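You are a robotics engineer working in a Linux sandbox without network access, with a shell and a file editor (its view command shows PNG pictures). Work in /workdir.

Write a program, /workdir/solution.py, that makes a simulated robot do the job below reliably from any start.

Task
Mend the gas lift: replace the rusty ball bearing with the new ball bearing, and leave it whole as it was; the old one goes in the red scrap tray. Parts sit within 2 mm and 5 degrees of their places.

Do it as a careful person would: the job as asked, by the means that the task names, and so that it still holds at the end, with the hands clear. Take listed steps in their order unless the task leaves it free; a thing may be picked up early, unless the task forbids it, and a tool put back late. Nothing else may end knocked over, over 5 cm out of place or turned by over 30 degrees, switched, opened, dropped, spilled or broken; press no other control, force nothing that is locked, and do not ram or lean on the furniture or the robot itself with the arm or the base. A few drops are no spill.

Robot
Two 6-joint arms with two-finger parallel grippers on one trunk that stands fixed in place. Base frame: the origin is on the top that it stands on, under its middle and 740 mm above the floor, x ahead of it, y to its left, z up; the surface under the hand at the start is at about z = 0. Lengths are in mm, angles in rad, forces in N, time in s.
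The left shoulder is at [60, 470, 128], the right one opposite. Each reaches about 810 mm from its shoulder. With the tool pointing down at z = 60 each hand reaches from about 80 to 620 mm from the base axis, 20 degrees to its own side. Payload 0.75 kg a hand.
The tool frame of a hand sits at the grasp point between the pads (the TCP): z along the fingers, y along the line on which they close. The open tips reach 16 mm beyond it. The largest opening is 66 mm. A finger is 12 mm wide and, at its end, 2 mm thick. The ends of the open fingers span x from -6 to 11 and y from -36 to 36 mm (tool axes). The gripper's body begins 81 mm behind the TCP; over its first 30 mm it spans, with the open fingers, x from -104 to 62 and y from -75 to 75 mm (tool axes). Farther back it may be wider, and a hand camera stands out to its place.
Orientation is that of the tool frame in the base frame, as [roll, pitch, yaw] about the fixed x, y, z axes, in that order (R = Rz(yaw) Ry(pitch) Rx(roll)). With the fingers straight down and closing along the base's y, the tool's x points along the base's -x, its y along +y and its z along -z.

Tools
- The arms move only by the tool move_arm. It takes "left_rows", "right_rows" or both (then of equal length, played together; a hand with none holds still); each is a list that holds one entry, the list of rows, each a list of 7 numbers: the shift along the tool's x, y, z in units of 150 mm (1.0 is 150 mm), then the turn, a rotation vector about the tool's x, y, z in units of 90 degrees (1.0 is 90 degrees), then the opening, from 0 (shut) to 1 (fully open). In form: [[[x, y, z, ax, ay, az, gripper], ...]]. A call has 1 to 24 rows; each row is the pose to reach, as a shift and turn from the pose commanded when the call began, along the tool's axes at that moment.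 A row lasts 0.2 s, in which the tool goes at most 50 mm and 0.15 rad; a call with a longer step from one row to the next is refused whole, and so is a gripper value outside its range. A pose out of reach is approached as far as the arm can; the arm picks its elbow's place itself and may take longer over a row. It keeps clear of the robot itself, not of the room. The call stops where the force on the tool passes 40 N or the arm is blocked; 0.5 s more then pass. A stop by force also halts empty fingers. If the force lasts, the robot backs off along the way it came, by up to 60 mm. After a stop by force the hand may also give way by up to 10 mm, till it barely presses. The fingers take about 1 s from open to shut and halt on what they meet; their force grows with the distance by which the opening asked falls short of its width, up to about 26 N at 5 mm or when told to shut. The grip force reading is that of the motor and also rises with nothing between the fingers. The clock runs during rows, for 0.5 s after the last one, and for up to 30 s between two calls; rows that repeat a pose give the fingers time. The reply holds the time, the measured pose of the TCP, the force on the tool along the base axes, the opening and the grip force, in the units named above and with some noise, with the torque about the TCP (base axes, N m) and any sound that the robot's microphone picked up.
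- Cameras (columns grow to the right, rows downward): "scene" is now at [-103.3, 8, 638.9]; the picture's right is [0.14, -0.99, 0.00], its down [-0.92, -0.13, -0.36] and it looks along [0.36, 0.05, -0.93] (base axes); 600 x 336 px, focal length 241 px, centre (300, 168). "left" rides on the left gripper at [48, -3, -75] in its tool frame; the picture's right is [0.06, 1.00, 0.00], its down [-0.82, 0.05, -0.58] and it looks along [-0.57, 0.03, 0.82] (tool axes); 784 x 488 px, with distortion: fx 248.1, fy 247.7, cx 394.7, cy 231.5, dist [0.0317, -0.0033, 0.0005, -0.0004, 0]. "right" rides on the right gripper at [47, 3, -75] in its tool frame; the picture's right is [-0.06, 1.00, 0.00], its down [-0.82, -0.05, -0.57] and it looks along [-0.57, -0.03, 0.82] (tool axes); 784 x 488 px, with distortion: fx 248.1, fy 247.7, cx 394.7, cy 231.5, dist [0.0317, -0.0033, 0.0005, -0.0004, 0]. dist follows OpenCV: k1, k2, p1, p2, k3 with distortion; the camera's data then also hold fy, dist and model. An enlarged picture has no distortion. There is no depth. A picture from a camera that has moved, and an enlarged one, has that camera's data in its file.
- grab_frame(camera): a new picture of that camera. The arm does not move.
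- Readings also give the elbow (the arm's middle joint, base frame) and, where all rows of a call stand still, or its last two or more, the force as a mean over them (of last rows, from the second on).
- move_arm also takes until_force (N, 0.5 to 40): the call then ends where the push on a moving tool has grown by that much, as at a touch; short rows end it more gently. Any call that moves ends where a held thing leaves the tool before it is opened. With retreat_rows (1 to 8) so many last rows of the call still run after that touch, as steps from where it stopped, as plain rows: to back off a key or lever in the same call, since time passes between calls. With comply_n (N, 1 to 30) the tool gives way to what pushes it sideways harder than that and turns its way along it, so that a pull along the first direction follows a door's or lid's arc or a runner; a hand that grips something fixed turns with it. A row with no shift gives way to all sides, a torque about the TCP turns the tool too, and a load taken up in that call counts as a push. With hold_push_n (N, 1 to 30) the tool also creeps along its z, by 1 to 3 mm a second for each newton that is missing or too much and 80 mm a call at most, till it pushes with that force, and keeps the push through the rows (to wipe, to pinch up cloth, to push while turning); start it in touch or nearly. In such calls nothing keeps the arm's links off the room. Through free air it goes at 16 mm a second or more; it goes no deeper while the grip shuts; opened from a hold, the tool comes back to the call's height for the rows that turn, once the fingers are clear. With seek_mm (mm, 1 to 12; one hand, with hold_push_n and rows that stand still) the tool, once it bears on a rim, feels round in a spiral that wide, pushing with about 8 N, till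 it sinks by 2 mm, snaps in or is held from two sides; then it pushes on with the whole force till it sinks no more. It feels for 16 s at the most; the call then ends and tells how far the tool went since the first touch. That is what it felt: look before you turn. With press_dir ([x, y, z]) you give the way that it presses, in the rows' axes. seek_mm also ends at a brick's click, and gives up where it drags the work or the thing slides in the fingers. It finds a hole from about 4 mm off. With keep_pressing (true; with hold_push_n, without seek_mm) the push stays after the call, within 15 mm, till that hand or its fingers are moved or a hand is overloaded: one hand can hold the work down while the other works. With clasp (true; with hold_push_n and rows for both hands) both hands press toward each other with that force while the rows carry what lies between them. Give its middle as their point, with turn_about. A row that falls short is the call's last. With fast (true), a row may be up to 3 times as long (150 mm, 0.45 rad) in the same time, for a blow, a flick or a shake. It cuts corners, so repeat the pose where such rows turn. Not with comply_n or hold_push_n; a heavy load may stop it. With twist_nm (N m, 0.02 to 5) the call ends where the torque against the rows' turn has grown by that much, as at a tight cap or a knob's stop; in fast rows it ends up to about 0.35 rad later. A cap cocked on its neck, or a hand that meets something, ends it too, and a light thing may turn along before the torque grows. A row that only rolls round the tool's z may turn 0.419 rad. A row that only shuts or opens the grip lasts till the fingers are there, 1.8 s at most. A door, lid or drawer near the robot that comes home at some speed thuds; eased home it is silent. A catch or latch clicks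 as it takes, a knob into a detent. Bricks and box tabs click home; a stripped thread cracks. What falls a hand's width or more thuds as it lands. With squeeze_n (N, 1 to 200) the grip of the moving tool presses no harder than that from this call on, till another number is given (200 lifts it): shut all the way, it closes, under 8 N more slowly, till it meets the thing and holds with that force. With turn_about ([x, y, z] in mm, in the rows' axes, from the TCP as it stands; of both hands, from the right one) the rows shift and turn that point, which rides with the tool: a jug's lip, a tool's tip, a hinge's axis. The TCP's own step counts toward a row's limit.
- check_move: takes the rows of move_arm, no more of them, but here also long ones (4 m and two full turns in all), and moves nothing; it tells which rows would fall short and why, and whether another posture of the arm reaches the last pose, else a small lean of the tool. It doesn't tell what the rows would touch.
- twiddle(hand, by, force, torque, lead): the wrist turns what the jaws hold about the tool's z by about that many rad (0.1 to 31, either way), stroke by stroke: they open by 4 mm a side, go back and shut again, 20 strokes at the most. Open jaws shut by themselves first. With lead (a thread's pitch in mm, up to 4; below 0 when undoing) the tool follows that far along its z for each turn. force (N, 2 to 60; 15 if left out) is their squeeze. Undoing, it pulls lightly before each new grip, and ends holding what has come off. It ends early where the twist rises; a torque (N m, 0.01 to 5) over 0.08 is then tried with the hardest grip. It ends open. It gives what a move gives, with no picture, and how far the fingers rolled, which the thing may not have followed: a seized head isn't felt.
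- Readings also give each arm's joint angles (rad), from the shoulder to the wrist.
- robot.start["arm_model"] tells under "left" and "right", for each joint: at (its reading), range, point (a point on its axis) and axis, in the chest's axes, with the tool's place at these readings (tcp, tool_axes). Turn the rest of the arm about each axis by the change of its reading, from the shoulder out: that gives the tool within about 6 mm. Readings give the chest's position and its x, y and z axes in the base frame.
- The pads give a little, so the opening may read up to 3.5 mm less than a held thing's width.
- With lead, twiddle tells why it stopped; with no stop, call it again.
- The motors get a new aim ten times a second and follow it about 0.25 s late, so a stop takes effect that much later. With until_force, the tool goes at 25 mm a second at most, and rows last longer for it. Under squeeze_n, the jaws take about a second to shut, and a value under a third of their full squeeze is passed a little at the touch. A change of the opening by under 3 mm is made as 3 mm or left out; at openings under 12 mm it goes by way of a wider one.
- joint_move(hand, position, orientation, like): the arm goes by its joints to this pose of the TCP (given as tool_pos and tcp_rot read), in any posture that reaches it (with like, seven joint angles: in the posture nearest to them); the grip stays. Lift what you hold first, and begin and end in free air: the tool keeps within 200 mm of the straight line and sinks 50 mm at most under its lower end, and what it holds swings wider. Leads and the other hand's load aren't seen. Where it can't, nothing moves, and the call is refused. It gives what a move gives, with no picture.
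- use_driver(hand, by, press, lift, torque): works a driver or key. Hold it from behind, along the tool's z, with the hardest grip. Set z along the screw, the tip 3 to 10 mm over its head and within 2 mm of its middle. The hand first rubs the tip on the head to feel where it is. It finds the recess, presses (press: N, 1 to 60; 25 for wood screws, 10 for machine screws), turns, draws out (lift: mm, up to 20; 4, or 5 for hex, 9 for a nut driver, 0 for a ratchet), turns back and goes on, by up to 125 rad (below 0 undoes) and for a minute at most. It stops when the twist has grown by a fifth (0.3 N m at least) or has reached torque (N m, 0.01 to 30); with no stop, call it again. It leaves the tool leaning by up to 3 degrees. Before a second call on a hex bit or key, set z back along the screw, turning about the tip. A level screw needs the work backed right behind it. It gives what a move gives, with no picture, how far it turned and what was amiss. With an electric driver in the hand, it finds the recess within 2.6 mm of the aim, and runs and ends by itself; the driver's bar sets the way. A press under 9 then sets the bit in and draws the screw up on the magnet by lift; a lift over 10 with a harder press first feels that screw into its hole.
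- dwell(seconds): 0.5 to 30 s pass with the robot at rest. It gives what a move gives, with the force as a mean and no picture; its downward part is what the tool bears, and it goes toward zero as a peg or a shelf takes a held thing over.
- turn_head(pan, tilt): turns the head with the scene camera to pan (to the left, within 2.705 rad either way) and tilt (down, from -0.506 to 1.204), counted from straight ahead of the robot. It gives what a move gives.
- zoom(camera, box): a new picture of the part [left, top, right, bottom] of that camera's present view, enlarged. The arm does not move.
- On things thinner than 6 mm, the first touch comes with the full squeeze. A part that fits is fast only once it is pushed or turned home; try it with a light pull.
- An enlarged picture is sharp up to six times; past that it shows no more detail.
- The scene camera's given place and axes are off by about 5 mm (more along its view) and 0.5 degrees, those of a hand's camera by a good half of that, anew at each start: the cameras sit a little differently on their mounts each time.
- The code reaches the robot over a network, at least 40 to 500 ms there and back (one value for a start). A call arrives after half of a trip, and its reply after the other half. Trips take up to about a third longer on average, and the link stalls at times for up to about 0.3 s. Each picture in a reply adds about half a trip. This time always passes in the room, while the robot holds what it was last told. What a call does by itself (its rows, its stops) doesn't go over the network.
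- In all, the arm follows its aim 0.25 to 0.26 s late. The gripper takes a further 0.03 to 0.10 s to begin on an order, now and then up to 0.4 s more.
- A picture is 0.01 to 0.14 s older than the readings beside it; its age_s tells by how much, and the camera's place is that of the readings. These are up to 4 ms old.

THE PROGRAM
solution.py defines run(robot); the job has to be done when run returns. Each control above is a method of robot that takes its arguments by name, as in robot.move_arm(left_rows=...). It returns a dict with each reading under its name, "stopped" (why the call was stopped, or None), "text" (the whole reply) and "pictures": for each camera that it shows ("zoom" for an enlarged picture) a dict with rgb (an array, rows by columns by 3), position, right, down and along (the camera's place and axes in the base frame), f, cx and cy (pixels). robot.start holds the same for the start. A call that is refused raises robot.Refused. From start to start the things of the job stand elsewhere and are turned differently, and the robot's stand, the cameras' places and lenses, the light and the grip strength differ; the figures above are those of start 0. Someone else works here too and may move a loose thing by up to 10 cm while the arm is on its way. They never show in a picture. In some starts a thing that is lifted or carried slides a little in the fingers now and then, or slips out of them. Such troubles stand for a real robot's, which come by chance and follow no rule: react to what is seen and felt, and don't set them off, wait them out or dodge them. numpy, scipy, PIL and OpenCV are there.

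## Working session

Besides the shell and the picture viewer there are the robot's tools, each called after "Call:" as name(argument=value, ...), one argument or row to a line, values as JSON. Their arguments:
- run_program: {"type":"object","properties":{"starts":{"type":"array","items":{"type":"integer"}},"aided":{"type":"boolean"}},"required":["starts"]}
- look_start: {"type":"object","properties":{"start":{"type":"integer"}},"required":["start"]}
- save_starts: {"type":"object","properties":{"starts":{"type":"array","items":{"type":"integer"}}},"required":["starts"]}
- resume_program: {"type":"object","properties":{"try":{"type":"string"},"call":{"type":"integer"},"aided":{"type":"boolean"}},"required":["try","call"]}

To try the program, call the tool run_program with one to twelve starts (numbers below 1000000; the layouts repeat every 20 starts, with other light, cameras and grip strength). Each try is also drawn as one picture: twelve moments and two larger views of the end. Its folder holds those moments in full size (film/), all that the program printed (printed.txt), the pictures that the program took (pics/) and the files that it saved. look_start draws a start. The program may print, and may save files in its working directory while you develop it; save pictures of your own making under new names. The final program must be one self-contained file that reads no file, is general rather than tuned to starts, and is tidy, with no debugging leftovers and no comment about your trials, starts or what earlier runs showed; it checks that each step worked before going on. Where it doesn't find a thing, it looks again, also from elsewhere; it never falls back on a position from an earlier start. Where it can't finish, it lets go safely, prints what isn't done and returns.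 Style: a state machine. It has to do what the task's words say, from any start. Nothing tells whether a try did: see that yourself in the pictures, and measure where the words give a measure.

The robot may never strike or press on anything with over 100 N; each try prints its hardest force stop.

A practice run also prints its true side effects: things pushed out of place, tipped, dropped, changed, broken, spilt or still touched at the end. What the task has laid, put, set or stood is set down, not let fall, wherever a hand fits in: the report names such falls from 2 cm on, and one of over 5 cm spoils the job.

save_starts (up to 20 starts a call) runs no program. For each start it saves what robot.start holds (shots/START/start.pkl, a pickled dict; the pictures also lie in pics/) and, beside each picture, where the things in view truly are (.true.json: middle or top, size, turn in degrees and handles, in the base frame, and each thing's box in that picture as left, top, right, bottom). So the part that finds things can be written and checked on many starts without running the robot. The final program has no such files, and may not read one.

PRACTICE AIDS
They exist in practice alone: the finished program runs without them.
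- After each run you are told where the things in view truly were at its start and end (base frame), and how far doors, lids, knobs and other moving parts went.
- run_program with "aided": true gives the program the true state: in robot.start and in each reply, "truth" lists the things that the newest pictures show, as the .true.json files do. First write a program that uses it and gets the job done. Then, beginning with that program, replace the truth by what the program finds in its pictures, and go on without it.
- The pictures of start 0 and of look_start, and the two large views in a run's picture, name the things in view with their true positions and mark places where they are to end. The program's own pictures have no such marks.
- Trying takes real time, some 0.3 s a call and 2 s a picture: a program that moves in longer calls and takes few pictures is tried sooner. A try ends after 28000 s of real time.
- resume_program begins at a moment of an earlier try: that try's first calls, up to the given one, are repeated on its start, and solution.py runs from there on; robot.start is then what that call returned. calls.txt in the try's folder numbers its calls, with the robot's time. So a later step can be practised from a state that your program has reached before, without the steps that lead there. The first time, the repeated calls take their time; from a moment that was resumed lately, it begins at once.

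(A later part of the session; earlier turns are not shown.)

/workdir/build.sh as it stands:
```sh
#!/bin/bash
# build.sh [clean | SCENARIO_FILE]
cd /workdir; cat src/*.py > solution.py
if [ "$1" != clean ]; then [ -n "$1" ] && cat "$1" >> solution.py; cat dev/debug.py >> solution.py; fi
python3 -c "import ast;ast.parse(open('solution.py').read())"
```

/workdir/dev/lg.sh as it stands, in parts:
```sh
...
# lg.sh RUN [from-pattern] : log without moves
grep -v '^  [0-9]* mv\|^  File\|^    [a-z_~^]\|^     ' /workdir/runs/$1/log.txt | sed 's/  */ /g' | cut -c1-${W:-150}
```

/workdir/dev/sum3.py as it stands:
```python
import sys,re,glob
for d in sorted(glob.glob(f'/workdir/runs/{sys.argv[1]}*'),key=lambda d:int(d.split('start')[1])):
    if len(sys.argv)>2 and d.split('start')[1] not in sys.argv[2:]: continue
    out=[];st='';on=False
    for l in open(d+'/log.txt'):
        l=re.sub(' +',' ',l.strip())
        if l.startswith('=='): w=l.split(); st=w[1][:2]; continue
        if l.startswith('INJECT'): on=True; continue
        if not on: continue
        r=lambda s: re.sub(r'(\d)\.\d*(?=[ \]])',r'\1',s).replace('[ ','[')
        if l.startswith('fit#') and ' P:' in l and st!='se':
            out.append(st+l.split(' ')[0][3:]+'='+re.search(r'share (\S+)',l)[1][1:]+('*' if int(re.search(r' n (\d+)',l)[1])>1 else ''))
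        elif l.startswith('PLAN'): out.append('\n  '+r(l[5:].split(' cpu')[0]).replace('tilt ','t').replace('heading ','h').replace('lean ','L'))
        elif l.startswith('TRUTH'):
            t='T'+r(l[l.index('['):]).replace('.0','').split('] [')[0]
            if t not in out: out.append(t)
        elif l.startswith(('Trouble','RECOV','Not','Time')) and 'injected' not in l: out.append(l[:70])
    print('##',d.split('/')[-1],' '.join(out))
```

Call:
run_program(
  starts=[4,7,18,0,5,9,10,14],
  aided=true,
)

```text
start 4: the program ran to its end; ended at 276 s after 234 calls; force stops 0; side effects: none; picture: runs/044_start4/film.png
truly, at the start (base frame, mm): gas lift stand middle [267.0, -285.0, 79.0], turned -111.0 degrees; new ball bearing middle [191.0, 12.0, 27.0], turned -83.0 degrees; lift column middle [267.0, -285.0, 88.0], turned -111.0 degrees; brass end washer middle [267.0, -285.0, 143.0], turned -111.0 degrees; retaining cap middle [267.0, -285.0, 156.0], turned -111.0 degrees; scrap tray top [227.0, 173.0, 4.0], turned -88.0 degrees; gas lift leaflet middle [470.0, -72.0, 133.0], turned -90.0 degrees
truly, at the end (base frame, mm): gas lift stand middle [267.0, -285.0, 79.0], turned -111.0 degrees; rod bumper middle [267.0, -285.0, 107.0], turned -111.0 degrees; new ball bearing middle [191.0, 12.0, 27.0], turned -83.0 degrees; bright race washer middle [266.0, -286.0, 134.0], turned -111.0 degrees; lift column middle [70.0, -199.0, 53.0], turned 171.0 degrees; brass end washer middle [232.0, -37.0, 15.0], turned -82.0 degrees; retaining cap middle [252.0, -98.0, 21.0], turned -88.0 degrees; scrap tray top [227.0, 173.0, 4.0], turned -88.0 degrees; bearing board middle [247.0, -31.0, 14.0], turned -83.0 degrees; gas lift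 leaflet middle [470.0, -72.0, 133.0], turned -90.0 degrees; red scrap tray middle [227.0, 173.0, 18.0], turned -88.0 degrees
INJECT 3.9097207261008733 False [  64.94 -191.4    84.63]
Trouble in CARRY: injected
RECOVERED real 399 s

start 7: the program ran to its end; ended at 240 s after 279 calls; force stops 0; side effects: none; picture: runs/044_start7/film.png
truly, at the start (base frame, mm): gas lift stand middle [73.0, -264.0, 79.0], turned -102.0 degrees; new ball bearing middle [109.0, 67.0, 27.0], turned -94.0 degrees; lift column middle [73.0, -264.0, 88.0], turned -102.0 degrees; brass end washer middle [73.0, -264.0, 143.0], turned -102.0 degrees; retaining cap middle [73.0, -264.0, 156.0], turned -102.0 degrees; scrap tray top [136.0, 223.0, 4.0], turned -89.0 degrees; red scrap tray middle [136.0, 223.0, 18.0], turned -89.0 degrees
truly, at the end (base frame, mm): gas lift stand middle [73.0, -264.0, 79.0], turned -102.0 degrees; rod bumper middle [73.0, -264.0, 107.0], turned -102.0 degrees; new ball bearing middle [109.0, 67.0, 27.0], turned -94.0 degrees; bright race washer middle [73.0, -264.0, 134.0], turned -101.0 degrees; lift column middle [261.0, -375.0, 53.0], turned -109.0 degrees; brass end washer middle [141.0, 9.0, 15.0], turned -107.0 degrees; retaining cap middle [151.0, -53.0, 21.0], turned -109.0 degrees; scrap tray top [136.0, 223.0, 4.0], turned -89.0 degrees; gas lift leaflet middle [369.0, 0.0, 133.0], turned -91.0 degrees; red scrap tray middle [136.0, 223.0, 18.0], turned -89.0 degrees; bearing board middle [155.0, 13.0, 14.0], turned -94.0 degrees
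INJECT 0.5045283105001354 False [ 256.87 -401.63   89.98]
Trouble in CARRY: injected
RECOVERED real 335 s

start 18: the program ran to its end; ended at 232 s after 245 calls; force stops 0; side effects: none; picture: runs/044_start18/film.png
truly, at the start (base frame, mm): gas lift stand middle [129.0, -306.0, 79.0], turned -86.0 degrees; new ball bearing middle [156.0, -14.0, 27.0], turned -100.0 degrees; lift column middle [129.0, -306.0, 88.0], turned -86.0 degrees; brass end washer middle [129.0, -306.0, 143.0], turned -86.0 degrees; retaining cap middle [129.0, -306.0, 156.0], turned -86.0 degrees; scrap tray top [186.0, 183.0, 4.0], turned -110.0 degrees; gas lift leaflet middle [422.0, -78.0, 133.0], turned -88.0 degrees; bearing board middle [196.0, -72.0, 14.0], turned -100.0 degrees; red scrap tray middle [186.0, 183.0, 18.0], turned -110.0 degrees
truly, at the end (base frame, mm): gas lift stand middle [129.0, -306.0, 79.0], turned -86.0 degrees; rod bumper middle [129.0, -307.0, 107.0], turned -86.0 degrees; new ball bearing middle [156.0, -14.0, 27.0], turned -100.0 degrees; bright race washer middle [129.0, -307.0, 134.0], turned -84.0 degrees; lift column middle [308.0, -541.0, 53.0], turned 14.0 degrees; brass end washer middle [188.0, -83.0, 15.0], turned -79.0 degrees; retaining cap middle [184.0, -141.0, 21.0], turned -81.0 degrees; scrap tray top [186.0, 183.0, 4.0], turned -110.0 degrees; red scrap tray middle [186.0, 183.0, 18.0], turned -110.0 degrees
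INJECT 0.2165222490644375 False [ 294.47 -489.8    88.57]
Trouble in CARRY: injected
RECOVERED real 344 s

start 0: the program ran to its end; ended at 266 s after 255 calls; force stops 0; side effects: none; picture: runs/044_start0/film.png
truly, at the start (base frame, mm): gas lift stand middle [18.0, -153.0, 79.0], turned -79.0 degrees; new ball bearing middle [98.0, 134.0, 27.0], turned -90.0 degrees; lift column middle [18.0, -153.0, 88.0], turned -79.0 degrees; brass end washer middle [18.0, -153.0, 143.0], turned -79.0 degrees; retaining cap middle [18.0, -153.0, 156.0], turned -79.0 degrees; scrap tray top [127.0, 281.0, 4.0], turned -87.0 degrees; red scrap tray middle [127.0, 281.0, 18.0], turned -87.0 degrees
truly, at the end (base frame, mm): gas lift stand middle [18.0, -154.0, 79.0], turned -79.0 degrees; rod bumper middle [19.0, -153.0, 107.0], turned -80.0 degrees; dark race washer middle [19.0, -153.0, 120.0], turned -80.0 degrees; new ball bearing middle [98.0, 134.0, 27.0], turned -90.0 degrees; bright race washer middle [19.0, -154.0, 134.0], turned -82.0 degrees; lift column middle [164.0, -171.0, 53.0], turned -54.0 degrees; brass end washer middle [134.0, 78.0, 15.0], turned -95.0 degrees; retaining cap middle [149.0, 15.0, 21.0], turned -97.0 degrees; rusty ball bearing middle [19.0, -153.0, 127.0], turned -81.0 degrees; scrap tray top [127.0, 281.0, 4.0], turned -87.0 degrees; gas lift leaflet middle [363.0, 35.0, 133.0], turned -88.0 degrees; bearing board middle [149.0, 84.0, 14.0], turned -90.0 degrees; red scrap tray middle [127.0, 281.0, 18.0], turned -87.0 degrees
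INJECT 0.6296320762010851 False [ 231.73 -236.26   90.53]
Trouble in CARRY: injected
Trouble in APPROACH: the right arm was stopped on its way
Trouble in APPROACH: the right arm was stopped on its way
Trouble in APPROACH: the right arm was stopped on its way
RECOVERED real 366 s

start 5: the program ran to its end; ended at 307 s after 550 calls; force stops 0; side effects: none; picture: runs/044_start5/film.png
truly, at the start (base frame, mm): gas lift stand middle [162.0, -215.0, 79.0], turned -91.0 degrees; new ball bearing middle [148.0, 26.0, 27.0], turned -90.0 degrees; lift column middle [162.0, -215.0, 88.0], turned -91.0 degrees; brass end washer middle [162.0, -215.0, 143.0], turned -91.0 degrees; retaining cap middle [162.0, -215.0, 156.0], turned -91.0 degrees; scrap tray top [109.0, 229.0, 4.0], turned -63.0 degrees; red scrap tray middle [109.0, 229.0, 18.0], turned -63.0 degrees
truly, at the end (base frame, mm): gas lift stand middle [162.0, -215.0, 79.0], turned -91.0 degrees; rod bumper middle [162.0, -215.0, 107.0], turned -91.0 degrees; new ball bearing middle [148.0, 26.0, 27.0], turned -90.0 degrees; bright race washer middle [162.0, -215.0, 134.0], turned -91.0 degrees; lift column middle [32.0, -294.0, 25.0], turned 45.0 degrees; brass end washer middle [181.0, -32.0, 15.0], turned -83.0 degrees; retaining cap middle [197.0, -92.0, 21.0], turned -87.0 degrees; scrap tray top [109.0, 229.0, 4.0], turned -63.0 degrees; red scrap tray middle [109.0, 229.0, 18.0], turned -63.0 degrees
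Trouble in APPROACH: the right arm fell short
Trouble in NEXT: there is no way to move the column
Trouble in NEXT: there is no way to move the column
Trouble in NEXT: there is no way to move the column
Not done: not in place on the gas lift: new bearing, column, brass washer, retaining cap.
Not done: the rusty bearing is not in the scrap tray. real 426 s

start 9: the program ran to its end; ended at 313 s after 500 calls; force stops 0; side effects: none; picture: runs/044_start9/film.png
truly, at the start (base frame, mm): gas lift stand middle [180.0, -162.0, 79.0], turned -118.0 degrees; new ball bearing middle [206.0, 124.0, 27.0], turned -91.0 degrees; lift column middle [180.0, -162.0, 88.0], turned -118.0 degrees; brass end washer middle [180.0, -162.0, 143.0], turned -118.0 degrees; retaining cap middle [180.0, -162.0, 156.0], turned -118.0 degrees; scrap tray top [247.0, 266.0, 4.0], turned -84.0 degrees; red scrap tray middle [247.0, 266.0, 18.0], turned -84.0 degrees; gas lift leaflet middle [471.0, 32.0, 133.0], turned -89.0 degrees
truly, at the end (base frame, mm): gas lift stand middle [180.0, -162.0, 79.0], turned -118.0 degrees; rod bumper middle [180.0, -162.0, 107.0], turned -118.0 degrees; new ball bearing middle [206.0, 124.0, 27.0], turned -91.0 degrees; bright race washer middle [180.0, -162.0, 134.0], turned -118.0 degrees; lift column middle [188.0, -390.0, 25.0], turned -160.0 degrees; brass end washer middle [240.0, 61.0, 15.0], turned -114.0 degrees; retaining cap middle [253.0, 5.0, 21.0], turned -117.0 degrees; scrap tray top [247.0, 266.0, 4.0], turned -84.0 degrees; red scrap tray middle [247.0, 266.0, 18.0], turned -84.0 degrees
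Trouble in CARRY: injected
Trouble in NEXT: there is no way to move the column
Trouble in NEXT: there is no way to move the column
Trouble in NEXT: there is no way to move the column
Not done: not in place on the gas lift: new bearing, column, brass washer, retaining cap.
Not done: the rusty bearing is not in the scrap tray. real 422 s

start 10: the program ran to its end; ended at 228 s after 163 calls; force stops 0; side effects: none; picture: runs/044_start10/film.png
truly, at the start (base frame, mm): gas lift stand middle [124.0, -214.0, 79.0], turned -54.0 degrees; new ball bearing middle [143.0, 125.0, 27.0], turned -88.0 degrees; lift column middle [124.0, -214.0, 88.0], turned -54.0 degrees; brass end washer middle [124.0, -214.0, 143.0], turned -54.0 degrees; retaining cap middle [124.0, -214.0, 156.0], turned -54.0 degrees; scrap tray top [167.0, 276.0, 4.0], turned -93.0 degrees; red scrap tray middle [167.0, 276.0, 18.0], turned -93.0 degrees
truly, at the end (base frame, mm): gas lift stand middle [124.0, -213.0, 79.0], turned -54.0 degrees; rod bumper middle [124.0, -214.0, 107.0], turned -54.0 degrees; dark race washer middle [124.0, -214.0, 120.0], turned -54.0 degrees; new ball bearing middle [143.0, 125.0, 27.0], turned -88.0 degrees; bright race washer middle [124.0, -214.0, 134.0], turned -54.0 degrees; lift column middle [227.0, -324.0, 53.0], turned -170.0 degrees; brass end washer middle [182.0, 65.0, 15.0], turned -52.0 degrees; retaining cap middle [198.0, 11.0, 21.0], turned -55.0 degrees; rusty ball bearing middle [124.0, -214.0, 127.0], turned -54.0 degrees; scrap tray top [167.0, 276.0, 4.0], turned -93.0 degrees; red scrap tray middle [167.0, 276.0, 18.0], turned -93.0 degrees; gas lift leaflet middle [423.0, 21.0, 133.0], turned -94.0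 degrees; bearing board middle [194.0, 77.0, 14.0], turned -88.0 degrees
INJECT 0.7121408399840343 False [ 291.78 -371.67   87.15]
Trouble in CARRY: injected
RECOVERED real 326 s

start 14: the program ran to its end; ended at 239 s after 523 calls; force stops 0; side effects: none; picture: runs/044_start14/film.png
truly, at the start (base frame, mm): gas lift stand middle [210.0, -229.0, 79.0], turned -115.0 degrees; new ball bearing middle [155.0, 58.0, 27.0], turned -97.0 degrees; lift column middle [210.0, -229.0, 88.0], turned -115.0 degrees; brass end washer middle [210.0, -229.0, 143.0], turned -115.0 degrees; retaining cap middle [210.0, -229.0, 156.0], turned -115.0 degrees; scrap tray top [108.0, 219.0, 4.0], turned -110.0 degrees; red scrap tray middle [108.0, 219.0, 18.0], turned -110.0 degrees
truly, at the end (base frame, mm): gas lift stand middle [210.0, -229.0, 79.0], turned -115.0 degrees; rod bumper middle [210.0, -229.0, 107.0], turned -115.0 degrees; dark race washer middle [210.0, -229.0, 120.0], turned -115.0 degrees; new ball bearing middle [155.0, 58.0, 27.0], turned -97.0 degrees; bright race washer middle [210.0, -229.0, 134.0], turned -115.0 degrees; lift column middle [18.0, -79.0, 24.0], turned -54.0 degrees; brass end washer middle [182.0, -3.0, 15.0], turned -97.0 degrees; retaining cap middle [189.0, -65.0, 21.0], turned -100.0 degrees; rusty ball bearing middle [210.0, -229.0, 127.0], turned -115.0 degrees; scrap tray top [108.0, 219.0, 4.0], turned -110.0 degrees; red scrap tray middle [108.0, 219.0, 18.0], turned -110.0 degrees
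Trouble in CARRY: injected
Trouble in NEXT: there is no way to move the column
Trouble in NEXT: there is no way to move the column
Trouble in NEXT: there is no way to move the column
Not done: not in place on the gas lift: new bearing, column, brass washer, retaining cap.
Not done: the rusty bearing is not in the scrap tray. real 417 s
```

```bash
cd /workdir && python3 dev/sum3.py 044 | cut -c1-260; for s in 5 9 14; do grep "mv check" runs/044_start$s/log.txt | sed 's/.*mv check//; s/[0-9.]\+/N/g' | sort | uniq -c | sort -rn | head -3 | cut -c1-160; done
```

```text
## 044_start0 T[161, -242, 25] 90 [-8, 59] in#38=.73* in#39=.80* 
  right t50 h61 from [203 -300 24] L90 to [179 -169 105] L0 None Trouble in APPROACH: the right arm was stopped on its way in#40=.81* 
  right t50 h61 from [203 -300 24] L90 to [179 -169 105] L0 None Trouble in APPROACH: the right arm was stopped on its way in#41=.80* 
  right t50 h61 from [203 -300 24] L90 to [179 -169 105] L0 None Trouble in APPROACH: the right arm was stopped on its way in#42=.81* 
  right t50 h61 from [203 -300 23] L90 to [179 -169 105] L0 None ap#43=.75 gr#44=.77 li#45=.77 li#46=.79 in#47=.75 in#48=.73 T[164, -171, 53] 0 [0, 105] RECOVERED
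## 044_start4 T[157, -154, 25] 90 [-2, 52] in#40=.58* in#41=.58* in#44=.67* 
  right t-35 h46 from [117 -103 23] L90 to [59 -210 105] L0 None ap#46=.90 
  right t-35 h47 from [116 -115 23] L93 to [59 -210 105] L0 None ap#48=.88 gr#49=.74 li#50=.88 li#51=.91 in#52=.68 T[70, -199, 53] 0 [0, 105] RECOVERED
## 044_start5 T[32, -294, 25] 90 [-9, 59] in#38=.72* in#39=.76* 
  right t20 h-138 from [79 -323 23] L91 to [279 -417 23] L90 None Trouble in APPROACH: the right arm fell short in#40=.75* 
  right t25 h-137 from [81 -323 23] L90 to [279 -417 23] L90 None Trouble in APPROACH: the right arm fell short in#41=.71* Trouble in NEXT: there is no way to move the column in#42=.75* Trouble in NEXT: there is no way to move the column in#43=.76* Trouble in 
## 044_start7 T[204, -392, 25] 90 [-8, 58] in#38=.63* 
  right t-35 h-83 from [223 -455 26] L89 to [279 -450 105] L0 None ap#39=.84 
  right t50 h94 from [220 -454 23] L91 to [259 -390 105] L0 None ap#40=.69 gr#41=.74 li#42=.61 li#43=.72 in#44=.69 T[261, -375, 53] 0 [0, 105] RECOVERED
## 044_start9 T[188, -390, 25] 90 [-4, 54] in#36=.73* in#37=.72* 
  right t-35 h-98 from [217 -431 27] L88 to [260 -389 105] L0 None ap#38=.45 ap#39=.80* Trouble in NEXT: there is no way to move the column in#40=.75* in#41=.73* 
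  right t-35 h-98 from [218 -431 27 ] L88 to [260 -389 105] L0 None ap#42=.42 ap#43=.80* Trouble in NEXT: there is no way to move the column in#44=.76* in#45=.72* 
  right t-35 h-99 from [216 -429 24 ] L90 to [260 -389 105] L0 None ap#46=.43 ap#47=.80* Trouble in NEXT: there is no way to move the column Not done: not in place on the gas lift: new bearing, column, brass was Not done: the rusty bearing is not in the scrap 
## 044_start10 T[294, -366, 25] 90 [-8, 58] in#39=.73* in#40=.71* 
  right t50 h105 from [312 -416 24 ] L90 to [220 -330 105] L0 None ap#41=.78 gr#42=.79 li#43=.73 li#44=.72 in#45=.78 T[227, -324, 53] 0 [0, 105] RECOVERED
## 044_start14 T[18, -79, 24] 90 [0, 48] in#40=.62* in#41=.62* Trouble in NEXT: there is no way to move the column in#42=.63* Trouble in NEXT: there is no way to move the column in#43=.62* Trouble in NEXT: there is no way to move the column Not done: not in pl
## 044_start18 T[322, -493, 25] 90 [-8, 58] in#37=.71* in#38=.70* 
  right t-40 h-71 from [336 -542 26] L88 to [279 -529 105] L0 None ap#39=.30 ap#40=.80* 
  right t-40 h-72 from [310 -536 23] L92 to [279 -529 105] L0 None ap#41=.85 gr#42=.89 li#43=.86 li#44=.83 in#45=.77 in#46=.78 T[308, -541, 53] 0 [0, 105] RECOVERED
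    225  right hand would fall short: row N, N (row N: joint N at its end (N is at the shoulder); short by N mm and N
     92  right hand would fall short: row N, N, N (row N: joint N at its end (N is at the shoulder); short by N mm an
     15  right hand would fall short: row N, N, N (row N: the arm would meet the robot's body; short by N mm and N
    132  right hand would fall short: row N (row N: the arm would meet the robot's body; short by N mm and N rad; 
     66  right hand would fall short: row N, N, N (row N: joint N at its end (N is at the shoulder); short by N mm an
     15  right hand would fall short: row N, N (row N: the arm would meet the robot's body; short by N mm and N rad
     84  right hand would fall short: row N, N, N (row N: the arm would meet the robot's body; short by N mm and N
     79  right hand would fall short: row N (row N: the arm would meet the robot's body; short by N mm and N rad; 
     60  left hand would fall short: row N (row N: the arm would meet the robot's body; short by N mm and N rad; n
```

```bash
cd /workdir && grep -B4 -m1 "stopped on its way" runs/044_start0/log.txt | sed 's/  */ /g' | cut -c1-250; grep -c . runs/044_start0/log.txt; grep -B2 "stopped on its way" runs/044_start0/log.txt | grep " mv " | sed 's/  */ /g' | cut -c1-200 | tail -4
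```

```text
== next column call 134
 PLAN right tilt 50 heading 61 from [ 203.63 -300.83 24.18] lean 90 to [ 179.9 -169.9 105.5] lean 0 None cpu 0.5
== approach column call 141
 142 mv r 24 [-35.18 -45.51 -24.9 ] -> [185.8, -345.6, 142.8] F [1.3, 0.1, 0.4] o 61.9 (right hand): the arm was blocked (upper arm on somet
Trouble in APPROACH: the right arm was stopped on its way
283
 142 mv r 24 [-35.18 -45.51 -24.9 ] -> [185.8, -345.6, 142.8] F [1.3, 0.1, 0.4] o 61.9 (right hand): the arm was blocked (upper arm on somet
 155 mv r 24 [-34.49 -43.78 -27.89] -> [187.5, -345.9, 143.3] F [2.2, -3.2, 0.5] o 61.9 (right hand): the arm was blocked (upper arm on somet
 192 mv r 24 [-47.99 -65.68 -26.46] -> [196.7, -344.7, 146.6] F [2.6, 2.2, 1.5] o 61.9 (right hand): the arm was blocked (upper arm on somet
```

```bash
cd /workdir && rm -rf dev/src_v4 && cp -r src dev/src_v4 && ./build.sh clean && wc -l solution.py && awk 'length>100' solution.py; python3 -m pyflakes solution.py 2>&1 | head; grep -n -i -E "trial|debug|truth|earlier|open\(|pickle|practice" solution.py | head; sed -n 1,28p solution.py; ./build.sh
```

```text
1930 solution.py
python3.13: No module named pyflakes
1204:    def is_open(self, points):
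1897:                spots = spots[(kit.ground(spots, 0) < 25) & self.planner.is_open(spots)]
"""Mend the gas lift: take it apart, exchange the ball bearing and put it together again.

The head camera finds the stand, the board and the tray. The hand cameras then fit the
known outlines of these fixtures and of the round parts, which corrects the arms' own,
slightly wrong, readings. A state machine moves one part at a time, checks every grasp
and every placing, and searches for a part that has been moved or dropped.
Lengths are in mm, angles in rad.
"""
from collections import Counter
from dataclasses import dataclass
from enum import Enum, auto
from itertools import product, tee

import cv2
import numpy as np
from scipy.ndimage import gaussian_filter1d
from scipy.spatial.transform import Rotation


# ---------------------------------------------------------------- geometry

UP = np.array([0.0, 0.0, 1.0])


def norm(vector):
    return np.linalg.norm(vector, axis=-1)
```

Call:
run_program(
  starts=[63,64,65,66,67,68,69,71,72,73,74,75],
)

```text
start 63: the program ran to its end; ended at 465 s after 435 calls; force stops 0; side effects: none; picture: runs/045_start63/film.png
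truly, at the start (base frame, mm): gas lift stand middle [108.0, -266.0, 79.0], turned -79.0 degrees; new ball bearing middle [155.0, 64.0, 27.0], turned -90.0 degrees; lift column middle [108.0, -266.0, 88.0], turned -79.0 degrees; brass end washer middle [108.0, -266.0, 143.0], turned -79.0 degrees; retaining cap middle [108.0, -266.0, 156.0], turned -79.0 degrees; scrap tray top [159.0, 233.0, 4.0], turned -75.0 degrees; red scrap tray middle [159.0, 233.0, 18.0], turned -75.0 degrees
truly, at the end (base frame, mm): gas lift stand middle [108.0, -266.0, 79.0], turned -79.0 degrees; lift column middle [108.0, -265.0, 88.0], turned -77.0 degrees; brass end washer middle [109.0, -266.0, 143.0], turned -77.0 degrees; retaining cap middle [108.0, -266.0, 156.0], turned -78.0 degrees; rusty ball bearing middle [160.0, 235.0, 9.0], turned -59.0 degrees; scrap tray top [159.0, 233.0, 4.0], turned -75.0 degrees; red scrap tray middle [159.0, 233.0, 18.0], turned -75.0 degrees
Done: the new bearing is in, the gas lift is whole, the rusty one is in the tray. real 469 s

start 64: the program ran to its end; ended at 429 s after 424 calls; force stops 0; side effects: none; picture: runs/045_start64/film.png
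truly, at the start (base frame, mm): gas lift stand middle [267.0, -285.0, 79.0], turned -111.0 degrees; new ball bearing middle [191.0, 12.0, 27.0], turned -83.0 degrees; lift column middle [267.0, -285.0, 88.0], turned -111.0 degrees; brass end washer middle [267.0, -285.0, 143.0], turned -111.0 degrees; retaining cap middle [267.0, -285.0, 156.0], turned -111.0 degrees; scrap tray top [227.0, 173.0, 4.0], turned -88.0 degrees; gas lift leaflet middle [470.0, -72.0, 133.0], turned -90.0 degrees; bearing board middle [246.0, -32.0, 14.0], turned -83.0 degrees; red scrap tray middle [227.0, 173.0, 18.0], turned -88.0 degrees
truly, at the end (base frame, mm): gas lift stand middle [267.0, -285.0, 79.0], turned -111.0 degrees; new ball bearing middle [266.0, -285.0, 127.0], turned -117.0 degrees; lift column middle [266.0, -285.0, 88.0], turned -109.0 degrees; brass end washer middle [266.0, -286.0, 143.0], turned -110.0 degrees; retaining cap middle [267.0, -285.0, 156.0], turned -110.0 degrees; rusty ball bearing middle [226.0, 172.0, 9.0], turned -72.0 degrees; scrap tray top [227.0, 173.0, 4.0], turned -88.0 degrees; red scrap tray middle [227.0, 173.0, 18.0], turned -88.0 degrees
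Done: the new bearing is in, the gas lift is whole, the rusty one is in the tray. real 434 s

start 65: the program ran to its end; ended at 488 s after 420 calls; force stops 0; side effects: none; picture: runs/045_start65/film.png
truly, at the start (base frame, mm): gas lift stand middle [162.0, -215.0, 79.0], turned -91.0 degrees; new ball bearing middle [148.0, 26.0, 27.0], turned -90.0 degrees; lift column middle [162.0, -215.0, 88.0], turned -91.0 degrees; brass end washer middle [162.0, -215.0, 143.0], turned -91.0 degrees; retaining cap middle [162.0, -215.0, 156.0], turned -91.0 degrees; scrap tray top [109.0, 229.0, 4.0], turned -63.0 degrees; gas lift leaflet middle [414.0, -45.0, 133.0], turned -90.0 degrees; red scrap tray middle [109.0, 229.0, 18.0], turned -63.0 degrees
truly, at the end (base frame, mm): gas lift stand middle [162.0, -215.0, 79.0], turned -91.0 degrees; lift column middle [163.0, -215.0, 88.0], turned -91.0 degrees; brass end washer middle [162.0, -216.0, 143.0], turned -90.0 degrees; retaining cap middle [162.0, -215.0, 156.0], turned -92.0 degrees; rusty ball bearing middle [109.0, 234.0, 9.0], turned -99.0 degrees; scrap tray top [109.0, 229.0, 4.0], turned -63.0 degrees; red scrap tray middle [109.0, 229.0, 18.0], turned -63.0 degrees
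Done: the new bearing is in, the gas lift is whole, the rusty one is in the tray. real 443 s

start 66: the program ran to its end; ended at 518 s after 414 calls; force stops 0; side effects: none; picture: runs/045_start66/film.png
truly, at the start (base frame, mm): gas lift stand middle [155.0, -330.0, 79.0], turned -89.0 degrees; new ball bearing middle [189.0, -17.0, 27.0], turned -81.0 degrees; lift column middle [155.0, -330.0, 88.0], turned -89.0 degrees; brass end washer middle [155.0, -330.0, 143.0], turned -89.0 degrees; retaining cap middle [155.0, -330.0, 156.0], turned -89.0 degrees; scrap tray top [237.0, 181.0, 4.0], turned -74.0 degrees; gas lift leaflet middle [477.0, -90.0, 133.0], turned -88.0 degrees; red scrap tray middle [237.0, 181.0, 18.0], turned -74.0 degrees
truly, at the end (base frame, mm): gas lift stand middle [155.0, -330.0, 79.0], turned -89.0 degrees; lift column middle [156.0, -330.0, 88.0], turned -95.0 degrees; brass end washer middle [155.0, -330.0, 143.0], turned -90.0 degrees; retaining cap middle [155.0, -330.0, 156.0], turned -90.0 degrees; rusty ball bearing middle [241.0, 176.0, 9.0], turned -60.0 degrees; scrap tray top [237.0, 181.0, 4.0], turned -74.0 degrees; red scrap tray middle [237.0, 181.0, 18.0], turned -74.0 degrees
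Done: the new bearing is in, the gas lift is whole, the rusty one is in the tray. real 487 s

start 67: the program ran to its end; ended at 414 s after 409 calls; force stops 0; side effects: none; picture: runs/045_start67/film.png
truly, at the start (base frame, mm): gas lift stand middle [73.0, -264.0, 79.0], turned -102.0 degrees; new ball bearing middle [109.0, 67.0, 27.0], turned -94.0 degrees; lift column middle [73.0, -264.0, 88.0], turned -102.0 degrees; brass end washer middle [73.0, -264.0, 143.0], turned -102.0 degrees; retaining cap middle [73.0, -264.0, 156.0], turned -102.0 degrees; scrap tray top [136.0, 223.0, 4.0], turned -89.0 degrees; gas lift leaflet middle [369.0, -1.0, 133.0], turned -91.0 degrees; red scrap tray middle [136.0, 223.0, 18.0], turned -89.0 degrees
truly, at the end (base frame, mm): gas lift stand middle [73.0, -264.0, 79.0], turned -102.0 degrees; lift column middle [73.0, -264.0, 88.0], turned -99.0 degrees; brass end washer middle [73.0, -265.0, 143.0], turned -101.0 degrees; retaining cap middle [73.0, -264.0, 156.0], turned -101.0 degrees; rusty ball bearing middle [136.0, 222.0, 9.0], turned -103.0 degrees; scrap tray top [136.0, 222.0, 4.0], turned -89.0 degrees; red scrap tray middle [136.0, 222.0, 18.0], turned -89.0 degrees
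Done: the new bearing is in, the gas lift is whole, the rusty one is in the tray. real 411 s

start 68: the program ran to its end; ended at 438 s after 433 calls; force stops 0; side effects: none; picture: runs/045_start68/film.png
truly, at the start (base frame, mm): gas lift stand middle [151.0, -248.0, 79.0], turned -68.0 degrees; new ball bearing middle [100.0, 15.0, 27.0], turned -90.0 degrees; lift column middle [151.0, -248.0, 88.0], turned -68.0 degrees; brass end washer middle [151.0, -248.0, 143.0], turned -68.0 degrees; retaining cap middle [151.0, -248.0, 156.0], turned -68.0 degrees; scrap tray top [123.0, 168.0, 4.0], turned -77.0 degrees; gas lift leaflet middle [375.0, -22.0, 133.0], turned -91.0 degrees; bearing board middle [150.0, -35.0, 14.0], turned -90.0 degrees
truly, at the end (base frame, mm): gas lift stand middle [151.0, -248.0, 79.0], turned -68.0 degrees; lift column middle [151.0, -248.0, 88.0], turned -67.0 degrees; brass end washer middle [151.0, -248.0, 143.0], turned -83.0 degrees; retaining cap middle [151.0, -248.0, 156.0], turned -68.0 degrees; rusty ball bearing middle [125.0, 168.0, 9.0], turned -53.0 degrees; scrap tray top [123.0, 168.0, 4.0], turned -77.0 degrees
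Done: the new bearing is in, the gas lift is whole, the rusty one is in the tray. real 429 s

start 69: the program ran to its end; ended at 589 s after 446 calls; force stops 0; side effects: none; picture: runs/045_start69/film.png
truly, at the start (base frame, mm): gas lift stand middle [180.0, -162.0, 79.0], turned -118.0 degrees; new ball bearing middle [206.0, 124.0, 27.0], turned -91.0 degrees; lift column middle [180.0, -162.0, 88.0], turned -118.0 degrees; brass end washer middle [180.0, -162.0, 143.0], turned -118.0 degrees; retaining cap middle [180.0, -162.0, 156.0], turned -118.0 degrees; scrap tray top [247.0, 266.0, 4.0], turned -83.0 degrees; gas lift leaflet middle [471.0, 32.0, 133.0], turned -89.0 degrees; red scrap tray middle [247.0, 266.0, 18.0], turned -83.0 degrees; bearing board middle [254.0, 72.0, 14.0], turned -91.0 degrees
truly, at the end (base frame, mm): gas lift stand middle [180.0, -162.0, 79.0], turned -118.0 degrees; new ball bearing middle [180.0, -162.0, 127.0], turned -101.0 degrees; lift column middle [180.0, -163.0, 88.0], turned -116.0 degrees; brass end washer middle [180.0, -163.0, 143.0], turned -115.0 degrees; retaining cap middle [180.0, -162.0, 156.0], turned -117.0 degrees; rusty ball bearing middle [246.0, 267.0, 9.0], turned -101.0 degrees; scrap tray top [247.0, 266.0, 4.0], turned -83.0 degrees; red scrap tray middle [247.0, 266.0, 18.0], turned -83.0 degrees
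Done: the new bearing is in, the gas lift is whole, the rusty one is in the tray. real 513 s

start 71: the program ran to its end; ended at 459 s after 438 calls; force stops 0; side effects: none; picture: runs/045_start71/film.png
truly, at the start (base frame, mm): gas lift stand middle [211.0, -219.0, 79.0], turned -93.0 degrees; new ball bearing middle [145.0, 36.0, 27.0], turned -86.0 degrees; lift column middle [211.0, -219.0, 88.0], turned -93.0 degrees; brass end washer middle [211.0, -219.0, 143.0], turned -93.0 degrees; retaining cap middle [211.0, -219.0, 156.0], turned -93.0 degrees; scrap tray top [194.0, 233.0, 4.0], turned -73.0 degrees; red scrap tray middle [194.0, 233.0, 18.0], turned -73.0 degrees; gas lift leaflet middle [422.0, 6.0, 133.0], turned -93.0 degrees
truly, at the end (base frame, mm): gas lift stand middle [211.0, -219.0, 79.0], turned -93.0 degrees; lift column middle [210.0, -219.0, 88.0], turned -92.0 degrees; brass end washer middle [211.0, -219.0, 143.0], turned -93.0 degrees; retaining cap middle [211.0, -219.0, 156.0], turned -92.0 degrees; rusty ball bearing middle [197.0, 233.0, 9.0], turned -68.0 degrees; scrap tray top [194.0, 233.0, 4.0], turned -73.0 degrees; red scrap tray middle [194.0, 233.0, 18.0], turned -73.0 degrees
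Done: the new bearing is in, the gas lift is whole, the rusty one is in the tray. real 455 s

start 72: the program ran to its end; ended at 424 s after 427 calls; force stops 0; side effects: none; picture: runs/045_start72/film.png
truly, at the start (base frame, mm): gas lift stand middle [170.0, -305.0, 79.0], turned -159.0 degrees; new ball bearing middle [147.0, 16.0, 27.0], turned -89.0 degrees; lift column middle [170.0, -305.0, 88.0], turned -159.0 degrees; brass end washer middle [170.0, -305.0, 143.0], turned -159.0 degrees; retaining cap middle [170.0, -305.0, 156.0], turned -159.0 degrees; scrap tray top [111.0, 166.0, 4.0], turned -93.0 degrees; gas lift leaflet middle [419.0, -76.0, 133.0], turned -94.0 degrees
truly, at the end (base frame, mm): gas lift stand middle [170.0, -305.0, 79.0], turned -159.0 degrees; lift column middle [170.0, -304.0, 88.0], turned -157.0 degrees; brass end washer middle [170.0, -305.0, 143.0], turned -158.0 degrees; retaining cap middle [170.0, -305.0, 156.0], turned -159.0 degrees; rusty ball bearing middle [112.0, 169.0, 9.0], turned -141.0 degrees; scrap tray top [110.0, 166.0, 4.0], turned -93.0 degrees
Done: the new bearing is in, the gas lift is whole, the rusty one is in the tray. real 436 s

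start 73: the program ran to its end; ended at 492 s after 448 calls; force stops 0; side effects: none; picture: runs/045_start73/film.png
truly, at the start (base frame, mm): gas lift stand middle [233.0, -194.0, 79.0], turned -134.0 degrees; new ball bearing middle [200.0, 79.0, 27.0], turned -83.0 degrees; lift column middle [233.0, -194.0, 88.0], turned -134.0 degrees; brass end washer middle [233.0, -194.0, 143.0], turned -134.0 degrees; retaining cap middle [233.0, -194.0, 156.0], turned -134.0 degrees; scrap tray top [181.0, 273.0, 4.0], turned -82.0 degrees; red scrap tray middle [181.0, 273.0, 18.0], turned -82.0 degrees
truly, at the end (base frame, mm): gas lift stand middle [233.0, -194.0, 79.0], turned -134.0 degrees; new ball bearing middle [234.0, -194.0, 127.0], turned -101.0 degrees; lift column middle [233.0, -195.0, 88.0], turned -135.0 degrees; brass end washer middle [233.0, -195.0, 143.0], turned -126.0 degrees; retaining cap middle [233.0, -194.0, 156.0], turned -111.0 degrees; rusty ball bearing middle [181.0, 277.0, 9.0], turned -115.0 degrees; scrap tray top [181.0, 273.0, 4.0], turned -82.0 degrees; red scrap tray middle [181.0, 273.0, 18.0], turned -82.0 degrees
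Done: the new bearing is in, the gas lift is whole, the rusty one is in the tray. real 465 s

start 74: the program ran to its end; ended at 586 s after 435 calls; force stops 0; side effects: none; picture: runs/045_start74/film.png
truly, at the start (base frame, mm): gas lift stand middle [210.0, -229.0, 79.0], turned -115.0 degrees; new ball bearing middle [155.0, 58.0, 27.0], turned -97.0 degrees; lift column middle [210.0, -229.0, 88.0], turned -115.0 degrees; brass end washer middle [210.0, -229.0, 143.0], turned -115.0 degrees; retaining cap middle [210.0, -229.0, 156.0], turned -115.0 degrees; scrap tray top [108.0, 219.0, 4.0], turned -110.0 degrees; red scrap tray middle [108.0, 219.0, 18.0], turned -110.0 degrees
truly, at the end (base frame, mm): gas lift stand middle [210.0, -229.0, 79.0], turned -115.0 degrees; lift column middle [210.0, -229.0, 88.0], turned -123.0 degrees; brass end washer middle [210.0, -229.0, 143.0], turned -116.0 degrees; retaining cap middle [210.0, -229.0, 156.0], turned -116.0 degrees; rusty ball bearing middle [107.0, 218.0, 9.0], turned -95.0 degrees; scrap tray top [108.0, 218.0, 4.0], turned -110.0 degrees; red scrap tray middle [108.0, 218.0, 18.0], turned -110.0 degrees
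Trouble in CARRY: the rusty bearing slipped out of the fingers
Done: the new bearing is in, the gas lift is whole, the rusty one is in the tray. real 547 s

start 75: the program ran to its end; ended at 465 s after 470 calls; force stops 0; side effects: none; picture: runs/045_start75/film.png
truly, at the start (base frame, mm): gas lift stand middle [216.0, -243.0, 79.0], turned -86.0 degrees; new ball bearing middle [200.0, 121.0, 27.0], turned -98.0 degrees; lift column middle [216.0, -243.0, 88.0], turned -86.0 degrees; brass end washer middle [216.0, -243.0, 143.0], turned -86.0 degrees; retaining cap middle [216.0, -243.0, 156.0], turned -86.0 degrees; scrap tray top [260.0, 283.0, 4.0], turned -112.0 degrees; red scrap tray middle [260.0, 283.0, 18.0], turned -112.0 degrees
truly, at the end (base frame, mm): gas lift stand middle [216.0, -243.0, 79.0], turned -86.0 degrees; lift column middle [217.0, -244.0, 88.0], turned -87.0 degrees; brass end washer middle [217.0, -244.0, 143.0], turned -87.0 degrees; retaining cap middle [216.0, -243.0, 156.0], turned -86.0 degrees; rusty ball bearing middle [261.0, 282.0, 9.0], turned -50.0 degrees; scrap tray top [260.0, 283.0, 4.0], turned -112.0 degrees; red scrap tray middle [260.0, 283.0, 18.0], turned -112.0 degrees
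Done: the new bearing is in, the gas lift is whole, the rusty one is in the tray. real 470 s
```

```bash
cd /workdir && grep -A40 "slipped out" runs/045_start74/log.txt | grep -E "^==|PLAN|Trouble" | sed 's/  */ /g' | cut -c1-130 | head -12; ./build.sh clean; tail -5 solution.py; python3 -c "
from PIL import Image
a=Image.open('/workdir/runs/045_start74/film.png'); a.save('/workdir/m.png')"
```

```text
Trouble in CARRY: the rusty bearing slipped out of the fingers
== recover rusty call 172
== next rusty call 175
== search rusty call 175
== inspect rusty call 178
== next rusty call 182
 PLAN left tilt -0 heading 0 from [136.62 -0.01 21. ] lean 0 to [116.89 220.77 13. ] lean 0 scrap tray cpu 0.1
== approach rusty call 186
== grasp rusty call 190
== lift rusty call 200
        return hand.mask(hand.look(corners))


def run(robot):
    Job(robot).run()
```

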